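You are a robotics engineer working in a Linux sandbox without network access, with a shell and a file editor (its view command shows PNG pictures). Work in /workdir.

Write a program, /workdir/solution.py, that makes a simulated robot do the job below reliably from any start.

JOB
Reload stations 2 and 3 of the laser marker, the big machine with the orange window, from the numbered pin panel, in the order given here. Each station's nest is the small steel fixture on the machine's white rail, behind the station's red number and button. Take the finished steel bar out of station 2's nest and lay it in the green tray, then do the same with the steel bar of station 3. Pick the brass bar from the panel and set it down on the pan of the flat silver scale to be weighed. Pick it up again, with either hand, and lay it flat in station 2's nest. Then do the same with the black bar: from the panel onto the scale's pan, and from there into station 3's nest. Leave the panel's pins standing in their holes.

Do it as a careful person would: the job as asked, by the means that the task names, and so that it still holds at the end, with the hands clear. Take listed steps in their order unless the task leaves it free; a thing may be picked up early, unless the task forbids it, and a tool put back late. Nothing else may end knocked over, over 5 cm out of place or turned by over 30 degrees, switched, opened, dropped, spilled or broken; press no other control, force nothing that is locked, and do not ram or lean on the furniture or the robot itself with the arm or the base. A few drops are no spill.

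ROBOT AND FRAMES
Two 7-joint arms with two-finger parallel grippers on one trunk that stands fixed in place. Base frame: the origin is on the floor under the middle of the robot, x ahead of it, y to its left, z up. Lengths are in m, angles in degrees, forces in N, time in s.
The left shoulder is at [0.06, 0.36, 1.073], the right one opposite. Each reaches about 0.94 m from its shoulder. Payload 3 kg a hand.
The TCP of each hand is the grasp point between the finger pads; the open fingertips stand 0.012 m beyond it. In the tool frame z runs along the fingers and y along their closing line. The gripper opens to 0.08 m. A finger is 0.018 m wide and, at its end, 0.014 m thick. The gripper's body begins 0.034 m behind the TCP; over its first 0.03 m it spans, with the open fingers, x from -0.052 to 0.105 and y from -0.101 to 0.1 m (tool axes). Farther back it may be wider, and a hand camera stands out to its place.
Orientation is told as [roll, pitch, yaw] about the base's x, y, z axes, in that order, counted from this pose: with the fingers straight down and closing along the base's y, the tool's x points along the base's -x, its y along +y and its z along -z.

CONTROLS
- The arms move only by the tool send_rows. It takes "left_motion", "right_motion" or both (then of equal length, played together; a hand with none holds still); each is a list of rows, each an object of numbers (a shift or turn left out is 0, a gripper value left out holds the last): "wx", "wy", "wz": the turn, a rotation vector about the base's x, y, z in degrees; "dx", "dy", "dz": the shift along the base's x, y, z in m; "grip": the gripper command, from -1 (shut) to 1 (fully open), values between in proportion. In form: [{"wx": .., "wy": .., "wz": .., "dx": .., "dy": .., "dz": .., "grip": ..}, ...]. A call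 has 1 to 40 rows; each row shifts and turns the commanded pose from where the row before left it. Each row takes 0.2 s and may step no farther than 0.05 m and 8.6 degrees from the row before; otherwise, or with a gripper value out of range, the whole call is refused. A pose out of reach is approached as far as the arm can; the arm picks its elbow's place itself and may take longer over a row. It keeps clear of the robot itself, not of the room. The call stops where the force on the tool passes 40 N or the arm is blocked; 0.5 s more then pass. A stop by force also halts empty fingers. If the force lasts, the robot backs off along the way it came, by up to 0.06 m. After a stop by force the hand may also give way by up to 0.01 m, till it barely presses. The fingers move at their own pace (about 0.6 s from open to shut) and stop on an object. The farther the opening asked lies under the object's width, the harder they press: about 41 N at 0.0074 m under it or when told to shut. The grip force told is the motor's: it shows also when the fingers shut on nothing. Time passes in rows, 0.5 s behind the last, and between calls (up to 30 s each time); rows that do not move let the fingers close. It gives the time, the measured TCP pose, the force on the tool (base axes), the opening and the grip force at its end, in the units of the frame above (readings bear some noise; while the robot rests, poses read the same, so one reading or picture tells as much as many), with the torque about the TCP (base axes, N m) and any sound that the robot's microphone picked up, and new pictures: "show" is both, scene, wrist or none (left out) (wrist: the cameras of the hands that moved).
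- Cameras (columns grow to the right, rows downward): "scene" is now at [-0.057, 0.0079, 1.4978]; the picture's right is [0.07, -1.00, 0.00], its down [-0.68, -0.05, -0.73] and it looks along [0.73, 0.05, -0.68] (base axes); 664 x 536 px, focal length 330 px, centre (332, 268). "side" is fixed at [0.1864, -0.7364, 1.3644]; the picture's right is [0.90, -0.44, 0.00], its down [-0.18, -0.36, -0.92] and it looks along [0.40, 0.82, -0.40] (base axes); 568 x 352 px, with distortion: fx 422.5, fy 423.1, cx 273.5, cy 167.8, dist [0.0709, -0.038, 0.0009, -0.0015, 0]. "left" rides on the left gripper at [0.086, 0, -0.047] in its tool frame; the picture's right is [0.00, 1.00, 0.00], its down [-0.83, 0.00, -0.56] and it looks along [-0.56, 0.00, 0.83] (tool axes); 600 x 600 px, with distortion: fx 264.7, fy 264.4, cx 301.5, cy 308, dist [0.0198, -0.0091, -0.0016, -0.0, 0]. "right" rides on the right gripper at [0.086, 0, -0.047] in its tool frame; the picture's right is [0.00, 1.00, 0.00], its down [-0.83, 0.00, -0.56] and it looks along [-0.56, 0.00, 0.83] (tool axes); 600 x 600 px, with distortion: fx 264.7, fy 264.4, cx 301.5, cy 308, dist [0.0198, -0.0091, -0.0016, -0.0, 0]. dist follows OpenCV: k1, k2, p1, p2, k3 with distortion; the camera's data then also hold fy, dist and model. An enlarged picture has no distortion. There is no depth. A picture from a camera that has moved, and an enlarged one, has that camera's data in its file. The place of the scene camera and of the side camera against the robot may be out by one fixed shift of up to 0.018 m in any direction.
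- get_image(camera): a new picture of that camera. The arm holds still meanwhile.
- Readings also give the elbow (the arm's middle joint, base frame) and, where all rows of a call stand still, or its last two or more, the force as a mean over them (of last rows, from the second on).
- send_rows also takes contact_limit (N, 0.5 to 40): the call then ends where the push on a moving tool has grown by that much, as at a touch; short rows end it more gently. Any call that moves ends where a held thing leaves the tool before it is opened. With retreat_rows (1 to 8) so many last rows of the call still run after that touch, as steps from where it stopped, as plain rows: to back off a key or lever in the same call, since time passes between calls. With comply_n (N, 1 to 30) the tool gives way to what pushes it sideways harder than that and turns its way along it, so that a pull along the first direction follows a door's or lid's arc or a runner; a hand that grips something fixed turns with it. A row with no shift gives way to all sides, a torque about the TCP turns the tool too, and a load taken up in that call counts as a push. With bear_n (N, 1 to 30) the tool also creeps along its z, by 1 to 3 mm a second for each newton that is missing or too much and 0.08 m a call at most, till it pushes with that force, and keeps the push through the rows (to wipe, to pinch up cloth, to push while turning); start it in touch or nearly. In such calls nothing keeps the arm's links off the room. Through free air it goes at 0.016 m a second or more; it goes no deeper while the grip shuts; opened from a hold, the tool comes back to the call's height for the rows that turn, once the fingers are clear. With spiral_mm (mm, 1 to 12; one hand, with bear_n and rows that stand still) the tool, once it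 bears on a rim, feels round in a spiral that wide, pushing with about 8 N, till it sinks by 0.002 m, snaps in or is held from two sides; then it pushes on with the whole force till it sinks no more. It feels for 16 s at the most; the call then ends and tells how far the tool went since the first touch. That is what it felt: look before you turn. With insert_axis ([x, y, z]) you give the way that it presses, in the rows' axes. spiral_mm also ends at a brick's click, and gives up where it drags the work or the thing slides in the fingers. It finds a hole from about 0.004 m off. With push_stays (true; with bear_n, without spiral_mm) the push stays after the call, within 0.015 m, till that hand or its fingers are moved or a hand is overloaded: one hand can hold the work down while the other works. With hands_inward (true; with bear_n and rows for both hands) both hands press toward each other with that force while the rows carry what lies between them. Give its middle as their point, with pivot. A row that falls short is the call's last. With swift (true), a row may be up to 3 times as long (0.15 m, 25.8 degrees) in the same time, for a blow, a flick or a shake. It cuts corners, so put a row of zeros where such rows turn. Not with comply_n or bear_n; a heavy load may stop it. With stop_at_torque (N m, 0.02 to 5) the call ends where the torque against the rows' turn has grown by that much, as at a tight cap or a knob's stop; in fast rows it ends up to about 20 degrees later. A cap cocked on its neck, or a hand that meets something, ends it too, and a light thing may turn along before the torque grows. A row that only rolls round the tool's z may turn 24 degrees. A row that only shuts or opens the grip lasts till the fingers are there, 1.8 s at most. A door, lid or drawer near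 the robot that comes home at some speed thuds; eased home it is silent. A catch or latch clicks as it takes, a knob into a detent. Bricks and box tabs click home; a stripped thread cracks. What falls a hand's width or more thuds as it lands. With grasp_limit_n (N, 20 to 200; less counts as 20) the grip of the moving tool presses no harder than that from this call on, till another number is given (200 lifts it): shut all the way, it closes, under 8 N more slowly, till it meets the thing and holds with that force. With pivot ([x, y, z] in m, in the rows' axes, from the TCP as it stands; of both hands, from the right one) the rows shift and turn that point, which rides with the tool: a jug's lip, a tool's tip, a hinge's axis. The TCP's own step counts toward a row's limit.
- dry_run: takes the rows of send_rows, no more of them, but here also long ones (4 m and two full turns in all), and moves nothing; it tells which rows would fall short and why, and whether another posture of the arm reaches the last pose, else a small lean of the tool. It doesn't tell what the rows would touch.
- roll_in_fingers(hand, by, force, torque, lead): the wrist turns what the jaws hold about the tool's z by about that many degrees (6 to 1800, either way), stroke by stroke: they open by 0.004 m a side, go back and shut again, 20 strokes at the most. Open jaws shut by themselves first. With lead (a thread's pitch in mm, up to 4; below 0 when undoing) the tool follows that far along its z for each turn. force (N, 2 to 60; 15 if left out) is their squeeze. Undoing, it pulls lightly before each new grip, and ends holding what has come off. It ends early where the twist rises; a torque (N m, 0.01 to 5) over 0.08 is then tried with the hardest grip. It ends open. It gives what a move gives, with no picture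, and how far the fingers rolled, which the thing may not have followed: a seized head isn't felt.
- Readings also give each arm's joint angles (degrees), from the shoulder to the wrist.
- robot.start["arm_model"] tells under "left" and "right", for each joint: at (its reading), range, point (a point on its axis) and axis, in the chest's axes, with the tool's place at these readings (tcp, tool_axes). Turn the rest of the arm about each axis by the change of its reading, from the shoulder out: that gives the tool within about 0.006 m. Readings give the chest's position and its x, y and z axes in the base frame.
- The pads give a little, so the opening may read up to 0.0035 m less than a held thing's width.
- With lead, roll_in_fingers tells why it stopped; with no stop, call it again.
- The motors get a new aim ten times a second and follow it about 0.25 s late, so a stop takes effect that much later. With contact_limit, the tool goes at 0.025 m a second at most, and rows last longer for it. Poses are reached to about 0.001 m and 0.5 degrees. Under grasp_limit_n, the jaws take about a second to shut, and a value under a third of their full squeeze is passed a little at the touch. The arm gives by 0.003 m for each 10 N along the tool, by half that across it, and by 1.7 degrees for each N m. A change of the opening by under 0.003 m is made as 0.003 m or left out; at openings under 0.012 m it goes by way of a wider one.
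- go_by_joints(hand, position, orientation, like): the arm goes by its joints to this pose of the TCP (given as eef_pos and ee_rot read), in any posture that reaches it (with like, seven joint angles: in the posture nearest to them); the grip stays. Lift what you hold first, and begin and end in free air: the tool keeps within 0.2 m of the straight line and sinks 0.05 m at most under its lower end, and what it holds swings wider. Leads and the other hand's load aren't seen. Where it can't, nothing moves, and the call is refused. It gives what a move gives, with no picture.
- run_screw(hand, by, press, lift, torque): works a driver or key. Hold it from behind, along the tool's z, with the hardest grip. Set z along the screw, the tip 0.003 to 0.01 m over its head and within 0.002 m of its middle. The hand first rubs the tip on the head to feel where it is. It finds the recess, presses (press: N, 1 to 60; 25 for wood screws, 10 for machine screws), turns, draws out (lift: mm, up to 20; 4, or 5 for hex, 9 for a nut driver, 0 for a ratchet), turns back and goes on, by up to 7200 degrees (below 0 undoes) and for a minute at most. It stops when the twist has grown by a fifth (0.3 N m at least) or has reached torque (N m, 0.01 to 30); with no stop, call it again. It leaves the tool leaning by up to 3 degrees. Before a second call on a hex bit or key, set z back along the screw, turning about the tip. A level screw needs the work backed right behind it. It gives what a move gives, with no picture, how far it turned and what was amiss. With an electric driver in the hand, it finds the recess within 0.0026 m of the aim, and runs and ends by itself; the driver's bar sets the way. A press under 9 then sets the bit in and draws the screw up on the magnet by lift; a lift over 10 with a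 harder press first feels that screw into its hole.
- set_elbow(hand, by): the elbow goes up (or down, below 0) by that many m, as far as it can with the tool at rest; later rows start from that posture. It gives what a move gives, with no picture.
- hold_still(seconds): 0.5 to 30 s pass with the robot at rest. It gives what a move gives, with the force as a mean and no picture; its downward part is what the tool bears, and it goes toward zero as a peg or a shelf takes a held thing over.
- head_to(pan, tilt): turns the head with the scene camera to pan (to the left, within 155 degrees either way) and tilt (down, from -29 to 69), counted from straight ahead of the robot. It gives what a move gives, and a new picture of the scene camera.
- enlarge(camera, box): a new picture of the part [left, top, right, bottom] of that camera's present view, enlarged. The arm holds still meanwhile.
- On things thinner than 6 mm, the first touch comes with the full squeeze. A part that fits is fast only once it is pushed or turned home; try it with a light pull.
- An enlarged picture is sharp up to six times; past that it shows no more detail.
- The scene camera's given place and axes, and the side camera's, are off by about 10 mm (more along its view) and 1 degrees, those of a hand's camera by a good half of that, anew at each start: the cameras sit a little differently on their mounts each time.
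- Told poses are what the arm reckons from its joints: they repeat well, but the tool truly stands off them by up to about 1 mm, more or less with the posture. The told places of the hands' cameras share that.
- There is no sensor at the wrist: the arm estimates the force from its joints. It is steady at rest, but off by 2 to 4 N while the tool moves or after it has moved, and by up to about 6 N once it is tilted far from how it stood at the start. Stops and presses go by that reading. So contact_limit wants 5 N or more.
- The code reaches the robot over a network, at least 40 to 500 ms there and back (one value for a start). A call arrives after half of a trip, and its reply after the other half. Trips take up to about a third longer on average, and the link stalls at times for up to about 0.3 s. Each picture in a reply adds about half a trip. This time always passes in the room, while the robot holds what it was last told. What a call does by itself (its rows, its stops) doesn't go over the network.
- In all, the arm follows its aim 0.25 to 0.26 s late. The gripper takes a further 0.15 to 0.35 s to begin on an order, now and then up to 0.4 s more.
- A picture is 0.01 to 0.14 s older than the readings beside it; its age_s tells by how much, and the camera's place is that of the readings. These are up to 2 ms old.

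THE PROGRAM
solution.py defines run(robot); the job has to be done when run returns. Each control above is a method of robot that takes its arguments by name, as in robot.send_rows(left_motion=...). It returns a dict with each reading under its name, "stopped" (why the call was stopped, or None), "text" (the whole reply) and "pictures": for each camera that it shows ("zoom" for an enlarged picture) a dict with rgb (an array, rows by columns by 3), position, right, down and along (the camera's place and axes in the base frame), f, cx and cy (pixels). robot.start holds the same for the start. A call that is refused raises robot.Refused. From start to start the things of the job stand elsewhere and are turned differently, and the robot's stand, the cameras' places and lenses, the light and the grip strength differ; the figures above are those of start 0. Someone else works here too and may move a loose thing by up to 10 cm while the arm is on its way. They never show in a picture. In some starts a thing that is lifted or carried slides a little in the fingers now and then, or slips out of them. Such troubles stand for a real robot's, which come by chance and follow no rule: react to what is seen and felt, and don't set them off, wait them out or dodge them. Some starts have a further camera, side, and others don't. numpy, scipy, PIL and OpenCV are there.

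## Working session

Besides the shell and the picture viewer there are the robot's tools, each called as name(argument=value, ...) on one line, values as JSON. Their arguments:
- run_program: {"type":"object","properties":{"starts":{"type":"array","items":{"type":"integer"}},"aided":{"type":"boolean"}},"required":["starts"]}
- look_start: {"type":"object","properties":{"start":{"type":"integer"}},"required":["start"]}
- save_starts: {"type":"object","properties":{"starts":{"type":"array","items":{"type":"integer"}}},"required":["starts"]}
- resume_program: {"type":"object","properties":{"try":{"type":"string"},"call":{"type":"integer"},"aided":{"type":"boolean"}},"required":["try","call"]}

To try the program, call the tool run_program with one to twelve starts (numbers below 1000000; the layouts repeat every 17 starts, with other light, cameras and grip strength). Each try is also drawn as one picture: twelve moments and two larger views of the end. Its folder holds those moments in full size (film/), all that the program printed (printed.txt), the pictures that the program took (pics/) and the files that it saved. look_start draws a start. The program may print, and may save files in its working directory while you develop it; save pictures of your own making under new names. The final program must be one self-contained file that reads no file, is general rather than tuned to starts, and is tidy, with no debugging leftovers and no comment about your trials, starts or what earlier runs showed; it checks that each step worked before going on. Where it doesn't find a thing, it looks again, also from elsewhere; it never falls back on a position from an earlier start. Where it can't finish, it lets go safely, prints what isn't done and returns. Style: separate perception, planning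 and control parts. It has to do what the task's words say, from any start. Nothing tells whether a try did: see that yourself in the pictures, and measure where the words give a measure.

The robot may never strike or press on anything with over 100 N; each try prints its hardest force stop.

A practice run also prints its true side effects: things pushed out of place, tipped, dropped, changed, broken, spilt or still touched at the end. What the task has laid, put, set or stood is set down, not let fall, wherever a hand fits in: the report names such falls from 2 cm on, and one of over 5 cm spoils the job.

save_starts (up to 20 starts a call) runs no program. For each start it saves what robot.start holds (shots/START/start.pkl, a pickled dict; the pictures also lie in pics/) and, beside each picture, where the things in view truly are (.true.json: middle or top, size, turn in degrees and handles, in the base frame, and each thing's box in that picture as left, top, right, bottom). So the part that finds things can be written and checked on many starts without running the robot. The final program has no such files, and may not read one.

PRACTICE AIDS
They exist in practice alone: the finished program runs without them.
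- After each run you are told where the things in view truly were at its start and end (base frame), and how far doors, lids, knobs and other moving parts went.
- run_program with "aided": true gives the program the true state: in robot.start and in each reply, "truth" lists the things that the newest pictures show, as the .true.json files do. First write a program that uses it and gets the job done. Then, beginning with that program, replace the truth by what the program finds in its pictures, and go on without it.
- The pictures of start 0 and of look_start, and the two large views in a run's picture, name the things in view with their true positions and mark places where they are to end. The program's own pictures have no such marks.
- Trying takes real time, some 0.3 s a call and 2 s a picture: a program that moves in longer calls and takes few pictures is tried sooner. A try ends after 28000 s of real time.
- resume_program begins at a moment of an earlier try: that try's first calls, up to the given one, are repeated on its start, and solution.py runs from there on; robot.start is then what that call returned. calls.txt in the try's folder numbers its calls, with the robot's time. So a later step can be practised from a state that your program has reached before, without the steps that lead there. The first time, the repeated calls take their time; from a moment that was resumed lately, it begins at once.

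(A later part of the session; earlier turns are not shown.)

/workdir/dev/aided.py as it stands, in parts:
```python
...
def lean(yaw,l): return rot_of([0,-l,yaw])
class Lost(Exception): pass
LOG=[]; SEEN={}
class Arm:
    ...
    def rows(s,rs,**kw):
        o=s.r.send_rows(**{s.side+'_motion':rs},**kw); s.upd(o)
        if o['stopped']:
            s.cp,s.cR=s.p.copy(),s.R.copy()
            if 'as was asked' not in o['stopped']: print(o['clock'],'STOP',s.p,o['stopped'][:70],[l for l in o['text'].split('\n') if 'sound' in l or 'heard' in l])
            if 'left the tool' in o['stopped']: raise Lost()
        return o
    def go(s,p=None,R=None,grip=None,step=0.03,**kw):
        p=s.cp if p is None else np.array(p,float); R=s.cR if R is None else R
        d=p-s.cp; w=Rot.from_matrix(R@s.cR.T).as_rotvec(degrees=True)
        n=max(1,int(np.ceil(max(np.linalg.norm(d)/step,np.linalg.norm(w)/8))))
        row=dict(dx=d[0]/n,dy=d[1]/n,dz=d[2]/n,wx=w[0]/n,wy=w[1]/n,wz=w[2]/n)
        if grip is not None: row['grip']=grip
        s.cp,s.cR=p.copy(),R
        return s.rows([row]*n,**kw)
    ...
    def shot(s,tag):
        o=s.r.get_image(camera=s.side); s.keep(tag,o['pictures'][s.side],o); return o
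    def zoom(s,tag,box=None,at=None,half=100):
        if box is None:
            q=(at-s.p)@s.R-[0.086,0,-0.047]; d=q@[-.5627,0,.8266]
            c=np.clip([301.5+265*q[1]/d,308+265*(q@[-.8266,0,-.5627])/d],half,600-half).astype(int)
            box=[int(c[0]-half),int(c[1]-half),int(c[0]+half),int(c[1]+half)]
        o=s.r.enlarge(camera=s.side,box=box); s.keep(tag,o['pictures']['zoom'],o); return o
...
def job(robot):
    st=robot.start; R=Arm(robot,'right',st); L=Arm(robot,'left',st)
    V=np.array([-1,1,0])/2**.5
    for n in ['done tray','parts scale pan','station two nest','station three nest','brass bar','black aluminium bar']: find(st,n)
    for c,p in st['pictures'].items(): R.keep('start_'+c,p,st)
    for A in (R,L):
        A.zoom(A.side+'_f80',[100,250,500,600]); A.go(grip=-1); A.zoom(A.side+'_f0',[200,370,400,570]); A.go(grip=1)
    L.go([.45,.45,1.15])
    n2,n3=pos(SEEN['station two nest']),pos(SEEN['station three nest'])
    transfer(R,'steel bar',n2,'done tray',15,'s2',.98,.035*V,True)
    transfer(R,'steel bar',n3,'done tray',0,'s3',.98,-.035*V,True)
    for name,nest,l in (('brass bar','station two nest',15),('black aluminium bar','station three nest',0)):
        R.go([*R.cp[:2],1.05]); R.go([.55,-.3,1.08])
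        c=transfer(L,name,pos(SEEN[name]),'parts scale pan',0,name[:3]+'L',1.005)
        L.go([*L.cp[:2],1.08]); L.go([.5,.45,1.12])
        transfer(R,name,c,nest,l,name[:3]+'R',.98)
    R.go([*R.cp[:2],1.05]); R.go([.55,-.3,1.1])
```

run_program(starts=[0,3], aided=true)

```text
start 0: the program crashed; ended at 0 s after 1 calls; force stops 0; side effects: none; picture: runs/005_start0/film.png
truly, at the start (base frame, m): steel bar middle [0.858, -0.231, 0.921], turned 135.0 degrees; done tray top [0.358, 0.052, 0.879], turned 135.0 degrees; steel bar middle [0.681, -0.408, 0.921], turned 135.0 degrees; brass bar middle [0.722, 0.318, 0.965], turned 135.0 degrees; parts scale pan top [0.537, 0.121, 0.894], turned -135.0 degrees; station two nest top [0.858, -0.231, 0.918], turned 135.0 degrees; black aluminium bar middle [0.672, 0.368, 0.965], turned 135.0 degrees; station three nest top [0.681, -0.408, 0.918], turned 135.0 degrees; locating pin middle [0.646, 0.357, 0.963], turned 135.0 degrees; locating pin middle [0.661, 0.342, 0.963], turned 135.0 degrees; locating pin middle [0.683, 0.394, 0.963], turned 135.0 degrees; locating pin middle [0.698, 0.379, 0.963], turned 135.0 degrees; locating pin middle [0.696, 0.307, 0.963], turned 135.0 degrees; locating pin middle [0.711, 0.292, 0.963], turned 135.0 degrees; locating pin middle [0.733, 0.344, 0.963], turned 135.0 degrees; locating pin middle [0.748, 0.329, 0.963], turned 135.0 degrees
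truly, at the end (base frame, m): steel bar middle [0.858, -0.231, 0.921], turned 135.0 degrees; done tray top [0.358, 0.052, 0.879], turned 135.0 degrees; steel bar middle [0.681, -0.408, 0.921], turned 135.0 degrees; brass bar middle [0.722, 0.318, 0.965], turned 135.0 degrees; parts scale pan top [0.537, 0.121, 0.894], turned -135.0 degrees; station two nest top [0.858, -0.231, 0.918], turned 135.0 degrees; black aluminium bar middle [0.672, 0.368, 0.965], turned 135.0 degrees; station three nest top [0.681, -0.408, 0.918], turned 135.0 degrees; locating pin middle [0.646, 0.357, 0.963], turned 135.0 degrees; locating pin middle [0.661, 0.342, 0.963], turned 135.0 degrees; locating pin middle [0.683, 0.394, 0.963], turned 135.0 degrees; locating pin middle [0.698, 0.379, 0.963], turned 135.0 degrees; locating pin middle [0.696, 0.307, 0.963], turned 135.0 degrees; locating pin middle [0.711, 0.292, 0.963], turned 135.0 degrees; locating pin middle [0.733, 0.344, 0.963], turned 135.0 degrees; locating pin middle [0.748, 0.329, 0.963], turned 135.0 degrees
Traceback (most recent call last):
  File "solution.py", line 91, in run
    try: job(robot)
         ~~~^^^^^^^
  File "solution.py", line 100, in job
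    A.zoom(A.side+'_f80',[100,250,500,600]); A.go(grip=-1); A.zoom(A.side+'_f0',[200,370,400,570]); A.go(grip=1)
    ~~~~~~^^^^^^^^^^^^^^^^^^^^^^^^^^^^^^^^^
  File "solution.py", line 39, in zoom
    o=s.r.enlarge(camera=s.side,box=box); s.keep(tag,o['pictures']['zoom'],o); return o
                                          ~~~~~~^^^^^^^^^^^^^^^^^^^^^^^^^^^^^
  File "solution.py", line 31, in keep
    LOG.append(dict(tag=tag,pic=pic,p=s.p.copy(),R=s.R.copy(),open=s.open,truth=o.get('truth'),side=s.side,clock=o['clock']))
                                                                                                                 ~^^^^^^^^^
KeyError: 'clock'

start 3: the program crashed; ended at 0 s after 1 calls; force stops 0; side effects: none; picture: runs/005_start3/film.png
truly, at the start (base frame, m): steel bar middle [0.858, -0.16, 0.921], turned 135.0 degrees; done tray top [0.36, 0.121, 0.879], turned 135.0 degrees; steel bar middle [0.681, -0.337, 0.921], turned 135.0 degrees; brass bar middle [0.722, 0.388, 0.965], turned 135.0 degrees; parts scale pan top [0.539, 0.19, 0.894], turned -135.0 degrees; station two nest top [0.858, -0.16, 0.918], turned 135.0 degrees; black aluminium bar middle [0.672, 0.439, 0.965], turned 135.0 degrees; station three nest top [0.681, -0.337, 0.918], turned 135.0 degrees; locating pin middle [0.646, 0.428, 0.963], turned 135.0 degrees; locating pin middle [0.661, 0.413, 0.963], turned 135.0 degrees; locating pin middle [0.696, 0.378, 0.963], turned 135.0 degrees; locating pin middle [0.683, 0.465, 0.963], turned 135.0 degrees; locating pin middle [0.698, 0.45, 0.963], turned 135.0 degrees; locating pin middle [0.711, 0.362, 0.963], turned 135.0 degrees; locating pin middle [0.733, 0.414, 0.963], turned 135.0 degrees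; locating pin middle [0.748, 0.399, 0.963], turned 135.0 degrees
truly, at the end (base frame, m): steel bar middle [0.858, -0.16, 0.921], turned 135.0 degrees; done tray top [0.36, 0.121, 0.879], turned 135.0 degrees; steel bar middle [0.681, -0.337, 0.921], turned 135.0 degrees; brass bar middle [0.722, 0.388, 0.965], turned 135.0 degrees; parts scale pan top [0.539, 0.19, 0.894], turned -135.0 degrees; station two nest top [0.858, -0.16, 0.918], turned 135.0 degrees; black aluminium bar middle [0.672, 0.439, 0.965], turned 135.0 degrees; station three nest top [0.681, -0.337, 0.918], turned 135.0 degrees; locating pin middle [0.646, 0.428, 0.963], turned 135.0 degrees; locating pin middle [0.661, 0.413, 0.963], turned 135.0 degrees; locating pin middle [0.696, 0.378, 0.963], turned 135.0 degrees; locating pin middle [0.683, 0.465, 0.963], turned 135.0 degrees; locating pin middle [0.698, 0.45, 0.963], turned 135.0 degrees; locating pin middle [0.711, 0.362, 0.963], turned 135.0 degrees; locating pin middle [0.733, 0.414, 0.963], turned 135.0 degrees; locating pin middle [0.748, 0.399, 0.963], turned 135.0 degrees
Traceback (most recent call last):
  File "solution.py", line 91, in run
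    try: job(robot)
         ~~~^^^^^^^
  File "solution.py", line 100, in job
    A.zoom(A.side+'_f80',[100,250,500,600]); A.go(grip=-1); A.zoom(A.side+'_f0',[200,370,400,570]); A.go(grip=1)
    ~~~~~~^^^^^^^^^^^^^^^^^^^^^^^^^^^^^^^^^
  File "solution.py", line 39, in zoom
    o=s.r.enlarge(camera=s.side,box=box); s.keep(tag,o['pictures']['zoom'],o); return o
                                          ~~~~~~^^^^^^^^^^^^^^^^^^^^^^^^^^^^^
  File "solution.py", line 31, in keep
    LOG.append(dict(tag=tag,pic=pic,p=s.p.copy(),R=s.R.copy(),open=s.open,truth=o.get('truth'),side=s.side,clock=o['clock']))
                                                                                                                 ~^^^^^^^^^
KeyError: 'clock'
```

```bash
cd /workdir; sed -i "s/o\['clock'\]/A.o['clock']/g" dev/aided.py; python3 - <<'E'
s=open('/workdir/dev/aided.py').read()
s=s.replace("clock=A.o['clock']","clock=s.o['clock']").replace("print(A.o['clock'],'STOP'","print(o['clock'],'STOP'").replace("print(A.o['clock'],'MOVED',name","print(LOG[-1]['tag'] if LOG else '','MOVED',name")
open('/workdir/dev/aided.py','w').write(s)
E
cp dev/aided.py solution.py
```

```text
(no output)
```

run_program(starts=[0,3], aided=true)

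```text
start 0: the program ran to its end; ended at 197 s after 149 calls; force stops 0; side effects: none; picture: runs/006_start0/film.png
truly, at the start (base frame, m): steel bar middle [0.858, -0.231, 0.921], turned 135.0 degrees; done tray top [0.358, 0.052, 0.879], turned 135.0 degrees; steel bar middle [0.681, -0.408, 0.921], turned 135.0 degrees; brass bar middle [0.722, 0.318, 0.965], turned 135.0 degrees; parts scale pan top [0.537, 0.121, 0.894], turned -135.0 degrees; station two nest top [0.858, -0.231, 0.918], turned 135.0 degrees; black aluminium bar middle [0.672, 0.368, 0.965], turned 135.0 degrees; station three nest top [0.681, -0.408, 0.918], turned 135.0 degrees; locating pin middle [0.646, 0.357, 0.963], turned 135.0 degrees; locating pin middle [0.661, 0.342, 0.963], turned 135.0 degrees; locating pin middle [0.683, 0.394, 0.963], turned 135.0 degrees; locating pin middle [0.698, 0.379, 0.963], turned 135.0 degrees; locating pin middle [0.696, 0.307, 0.963], turned 135.0 degrees; locating pin middle [0.711, 0.292, 0.963], turned 135.0 degrees; locating pin middle [0.733, 0.344, 0.963], turned 135.0 degrees; locating pin middle [0.748, 0.329, 0.963], turned 135.0 degrees
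truly, at the end (base frame, m): steel bar middle [0.334, 0.078, 0.882], turned 135.0 degrees; done tray top [0.358, 0.052, 0.879], turned 135.0 degrees; steel bar middle [0.384, 0.028, 0.882], turned 135.0 degrees; brass bar middle [0.858, -0.231, 0.921], turned 135.0 degrees; parts scale pan top [0.537, 0.121, 0.894], turned -135.0 degrees; station two nest top [0.858, -0.231, 0.918], turned 135.0 degrees; black aluminium bar middle [0.681, -0.406, 0.921], turned 135.0 degrees; station three nest top [0.681, -0.408, 0.918], turned 135.0 degrees; station three button flap middle [0.613, -0.353, 0.893], turned to -0.0 degrees (shut 0.0, open 115.0); station three start button middle [0.618, -0.358, 0.891], slid to -0.0 (shut 0.0, open 0.004); locating pin middle [0.646, 0.357, 0.963], turned 135.0 degrees; locating pin middle [0.683, 0.394, 0.963], turned 135.0 degrees; locating pin middle [0.661, 0.342, 0.963], turned 135.0 degrees; locating pin middle [0.698, 0.379, 0.963], turned 135.0 degrees; locating pin middle [0.696, 0.307, 0.963], turned 135.0 degrees; station three upper jaw middle [0.732, -0.459, 0.931], slid to -0.0 (shut 0.0, open 0.004)
truly, parts that move: station three button flap turns from 0 (shut) to 115 (open) degrees: -0 at the start, -0 to -0 on the way, -0 at the end; station three start button slides from 0 (shut) to 4 (open) mm: -0 at the start, -0 to -0 on the way, -0 at the end; station two upper jaw slides from 0 (shut) to 4 (open) mm: -0 at the start, -0 to -0 on the way, -0 at the end; station two lower jaw slides from 0 (shut) to 4 (open) mm: -0 at the start, -0 to -0 on the way, -0 at the end; station two start button slides from 0 (shut) to 4 (open) mm: -0 at the start, -0 to -0 on the way, -0 at the end; station two button flap turns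 from 0 (shut) to 115 (open) degrees: -0 at the start, -0 to -0 on the way, -0 at the end; station two swivel head turns from 0 (shut) to 180 (open) degrees: 0 at the start, 0 to 0 on the way, 0 at the end; station two lift slides from 0 (shut) to 11 (open) mm: -0 at the start, -0 to -0 on the way, -0 at the end
13.0 pick steel bar [0.858, -0.231, 0.921] 135.0 0 [0.918, 0.924] expected [ 0.858 -0.231  0.918]
  open 0.0117
  inhand [ 3. -0. 10.] 135.0 0 0.0117
  inhand [ 2. -0. 11.] 135.0 1 0.0117
  put touch 0.0011
35.0 placed steel bar [0.334, 0.078, 0.882] 135.0 0 goal [0.33325126 0.07674874 0.879     ]
41.2 pick steel bar [0.681, -0.408, 0.921] 135.0 0 [0.918, 0.924] expected [ 0.681 -0.408  0.918]
  open 0.0117
  inhand [ 1. -0.  9.] 135.0 0 0.0117
  inhand [-0. -0.  9.] 135.0 0 0.0117
  put touch 0.0003
62.4 placed steel bar [0.384, 0.028, 0.882] 135.0 0 goal [0.38274874 0.02725126 0.879     ]
71.4 pick brass bar [0.722, 0.318, 0.965] 135.0 0 [0.962, 0.968] expected [0.722 0.318 0.965]
  touch 0.0006
  open 0.0118
  inhand [ 0. -0. 10.] 135.0 0 0.0118
  inhand [ 0. -0. 10.] 135.0 0 0.0118
  put touch 0.0017
93.9 placed brass bar [0.537, 0.121, 0.897] 135.0 1 goal [0.537 0.121 0.894]
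103.8 pick brass bar [0.537, 0.121, 0.897] 135.0 1 [0.894, 0.9] expected [0.537 0.121 0.897]
  touch -0.0
  open 0.0118
  inhand [ 3. -1. 12.] 135.0 1 0.0118
  inhand [ 4. -1. 12.] 135.0 2 0.0115
  put touch 0.0027
126.4 placed brass bar [0.858, -0.231, 0.921] 135.0 0 goal [ 0.858 -0.231  0.918]
134.8 pick black aluminium bar [0.672, 0.368, 0.965] 135.0 0 [0.962, 0.968] expected [0.672 0.368 0.965]
  touch 0.0007
  open 0.0117
  inhand [-1. -0. 10.] 135.0 0 0.0117
  inhand [-0.  0. 10.] 135.0 0 0.0117
  put touch 0.0015
157.6 placed black aluminium bar [0.538, 0.12, 0.897] 135.0 1 goal [0.537 0.121 0.894]
168.2 pick black aluminium bar [0.538, 0.12, 0.897] 135.0 1 [0.894, 0.9] expected [0.538 0.12  0.897]
  touch 0.0004
  open 0.0117
  inhand [-1. -0.  9.] 135.0 1 0.0117
  inhand [ 0. -1. 10.] 135.0 1 0.0117
  put touch 0.0012
192.2 placed black aluminium bar [0.681, -0.406, 0.921] 135.0 0 goal [ 0.681 -0.408  0.918]

start 3: the program ran to its end; ended at 177 s after 154 calls; force stops 0; side effects: none; picture: runs/006_start3/film.png
truly, at the start (base frame, m): steel bar middle [0.858, -0.16, 0.921], turned 135.0 degrees; done tray top [0.36, 0.121, 0.879], turned 135.0 degrees; steel bar middle [0.681, -0.337, 0.921], turned 135.0 degrees; brass bar middle [0.722, 0.388, 0.965], turned 135.0 degrees; parts scale pan top [0.539, 0.19, 0.894], turned -135.0 degrees; station two nest top [0.858, -0.16, 0.918], turned 135.0 degrees; black aluminium bar middle [0.672, 0.439, 0.965], turned 135.0 degrees; station three nest top [0.681, -0.337, 0.918], turned 135.0 degrees; locating pin middle [0.646, 0.428, 0.963], turned 135.0 degrees; locating pin middle [0.661, 0.413, 0.963], turned 135.0 degrees; locating pin middle [0.696, 0.378, 0.963], turned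 135.0 degrees; locating pin middle [0.683, 0.465, 0.963], turned 135.0 degrees; locating pin middle [0.698, 0.45, 0.963], turned 135.0 degrees; locating pin middle [0.711, 0.362, 0.963], turned 135.0 degrees; locating pin middle [0.733, 0.414, 0.963], turned 135.0 degrees; locating pin middle [0.748, 0.399, 0.963], turned 135.0 degrees
truly, at the end (base frame, m): steel bar middle [0.336, 0.146, 0.882], turned 135.0 degrees; done tray top [0.36, 0.121, 0.879], turned 135.0 degrees; steel bar middle [0.384, 0.096, 0.882], turned 135.0 degrees; brass bar middle [0.857, -0.16, 0.921], turned 135.0 degrees; parts scale pan top [0.539, 0.19, 0.894], turned -135.0 degrees; station two nest top [0.858, -0.16, 0.918], turned 135.0 degrees; black aluminium bar middle [0.68, -0.337, 0.921], turned 135.0 degrees; station three nest top [0.681, -0.337, 0.918], turned 135.0 degrees; locating pin middle [0.646, 0.428, 0.963], turned 135.0 degrees; station three button flap middle [0.613, -0.282, 0.893], turned to -0.0 degrees (shut 0.0, open 115.0); station three start button middle [0.618, -0.287, 0.891], slid to -0.0 (shut 0.0, open 0.004); locating pin middle [0.661, 0.413, 0.963], turned 135.0 degrees; locating pin middle [0.683, 0.465, 0.963], turned 135.0 degrees; locating pin middle [0.698, 0.45, 0.963], turned 135.0 degrees; locating pin middle [0.696, 0.378, 0.963], turned 135.0 degrees; station three upper jaw middle [0.732, -0.388, 0.931], slid to -0.0 (shut 0.0, open 0.004)
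truly, parts that move: parts scale tare button slides from 0 (shut) to 2 (open) mm: -0 at the start, -0 to -0 on the way, -0 at the end; station two upper jaw slides from 0 (shut) to 4 (open) mm: -0 at the start, -0 to -0 on the way, -0 at the end; station two lower jaw slides from 0 (shut) to 4 (open) mm: -0 at the start, -0 to -0 on the way, -0 at the end; station two start button slides from 0 (shut) to 4 (open) mm: -0 at the start, -0 to -0 on the way, -0 at the end; station two button flap turns from 0 (shut) to 115 (open) degrees: -0 at the start, -0 to -0 on the way, -0 at the end; station two swivel head turns from 0 (shut) to 180 (open) degrees: 0 at the start, 0 to 0 on the way, 0 at the end; station two lift slides from 0 (shut) to 11 (open) mm: -0 at the start, -0 to -0 on the way, -0 at the end; station two carriage slides from -260 (shut) to 46 (open) mm: 0 at the start, 0 to 0 on the way, 0 at the end
11.7 pick steel bar [0.858, -0.16, 0.921] 135.0 0 [0.918, 0.924] expected [ 0.858 -0.16   0.918]
  open 0.0121
  inhand [ 3.  1. 11.] 135.0 0 0.0121
  inhand [ 4.  0. 11.] 136.0 1 0.0119
  put touch 0.001
30.7 placed steel bar [0.336, 0.146, 0.882] 135.0 0 goal [0.33525126 0.14574874 0.879     ]
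37.1 pick steel bar [0.681, -0.337, 0.921] 135.0 0 [0.918, 0.924] expected [ 0.681 -0.337  0.918]
  open 0.0122
  inhand [-1.  1. 10.] 135.0 0 0.0122
  inhand [-1. -0.  9.] 135.0 0 0.0122
  put touch 0.0009
56.3 placed steel bar [0.384, 0.096, 0.882] 135.0 0 goal [0.38474874 0.09625126 0.879     ]
64.9 pick brass bar [0.722, 0.388, 0.965] 135.0 0 [0.962, 0.968] expected [0.722 0.388 0.965]
  touch 0.0009
  open 0.0121
  inhand [-1.  1. 11.] 135.0 0 0.0121
  inhand [-1.  0. 11.] 135.0 0 0.0121
  put touch 0.0017
84.5 placed brass bar [0.54, 0.191, 0.897] 135.0 1 goal [0.539 0.19  0.894]
94.1 pick brass bar [0.54, 0.191, 0.897] 135.0 1 [0.894, 0.9] expected [0.54  0.191 0.897]
95.5 MOVED late [0.54  0.191 0.897] {'name': 'brass bar', 'centre': [0.51, 0.259, 0.896], 'size': [0.013, 0.07, 0.006], 'yaw': 136.0, 'tilt': 1, 'foot_top_z': [0.893, 0.9]}
97.8 pick brass bar [0.51, 0.259, 0.896] 136.0 1 [0.893, 0.9] expected [0.51  0.259 0.896]
  touch 0.0017
  open 0.0121
  inhand [ 3.  0. 12.] 136.0 1 0.0121
  inhand [ 2.  0. 13.] 135.0 1 0.0121
  put touch 0.0024
117.8 placed brass bar [0.857, -0.16, 0.921] 135.0 0 goal [ 0.858 -0.16   0.918]
124.8 pick black aluminium bar [0.672, 0.439, 0.965] 135.0 0 [0.962, 0.968] expected [0.672 0.439 0.965]
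  touch 0.0009
  open 0.0119
  inhand [-0. -0. 10.] 135.0 0 0.0119
  inhand [-0. -0. 10.] 135.0 0 0.0119
  put touch 0.0018
144.2 placed black aluminium bar [0.539, 0.19, 0.897] 135.0 1 goal [0.539 0.19  0.894]
153.1 pick black aluminium bar [0.539, 0.19, 0.897] 135.0 1 [0.894, 0.9] expected [0.539 0.19  0.897]
  touch 0.0015
  open 0.0119
  inhand [ 1.  0. 11.] 135.0 1 0.0119
  inhand [-0.  1. 11.] 135.0 1 0.0119
  put touch 0.0022
172.9 placed black aluminium bar [0.68, -0.337, 0.921] 135.0 0 goal [ 0.681 -0.337  0.918]
```

```bash
cd /workdir; python3 - <<'E'
s=open('/workdir/dev/aided.py').read()
s=s.replace("class Lost","""_f=open('trace.txt','w')
import builtins
def print(*a): builtins.print(*a,file=_f,flush=True)
class Lost""",1)
s=s.replace("""    for A in (R,L):
        A.zoom(A.side+'_f80',[100,250,500,600]); A.go(grip=-1); A.zoom(A.side+'_f0',[200,370,400,570]); A.go(grip=1)
    L.go([.45,.45,1.15])
""","""    R.go([.5,-.3,1.18],lean(0,-12)); L.go([.55,.3,1.18],lean(0,-12))
    for A in (R,L):
        A.shot(A.side+'_survey'); A.zoom(A.side+'_surveyz',[150,150,450,450])
        A.zoom(A.side+'_f80',[100,250,500,600]); A.go(grip=-1); A.zoom(A.side+'_f0',[200,370,400,570]); A.go(grip=1)
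    L.go([.45,.45,1.15],lean(0,0))
    R.go([.48,-.05,1.18],lean(0,-12)); R.shot('right_survey2')
    R.go([.6,-.15,1.1],lean(45,10))
""")
open('/workdir/dev/aided.py','w').write(s)
E
cp dev/aided.py solution.py
```

```text
(no output)
```

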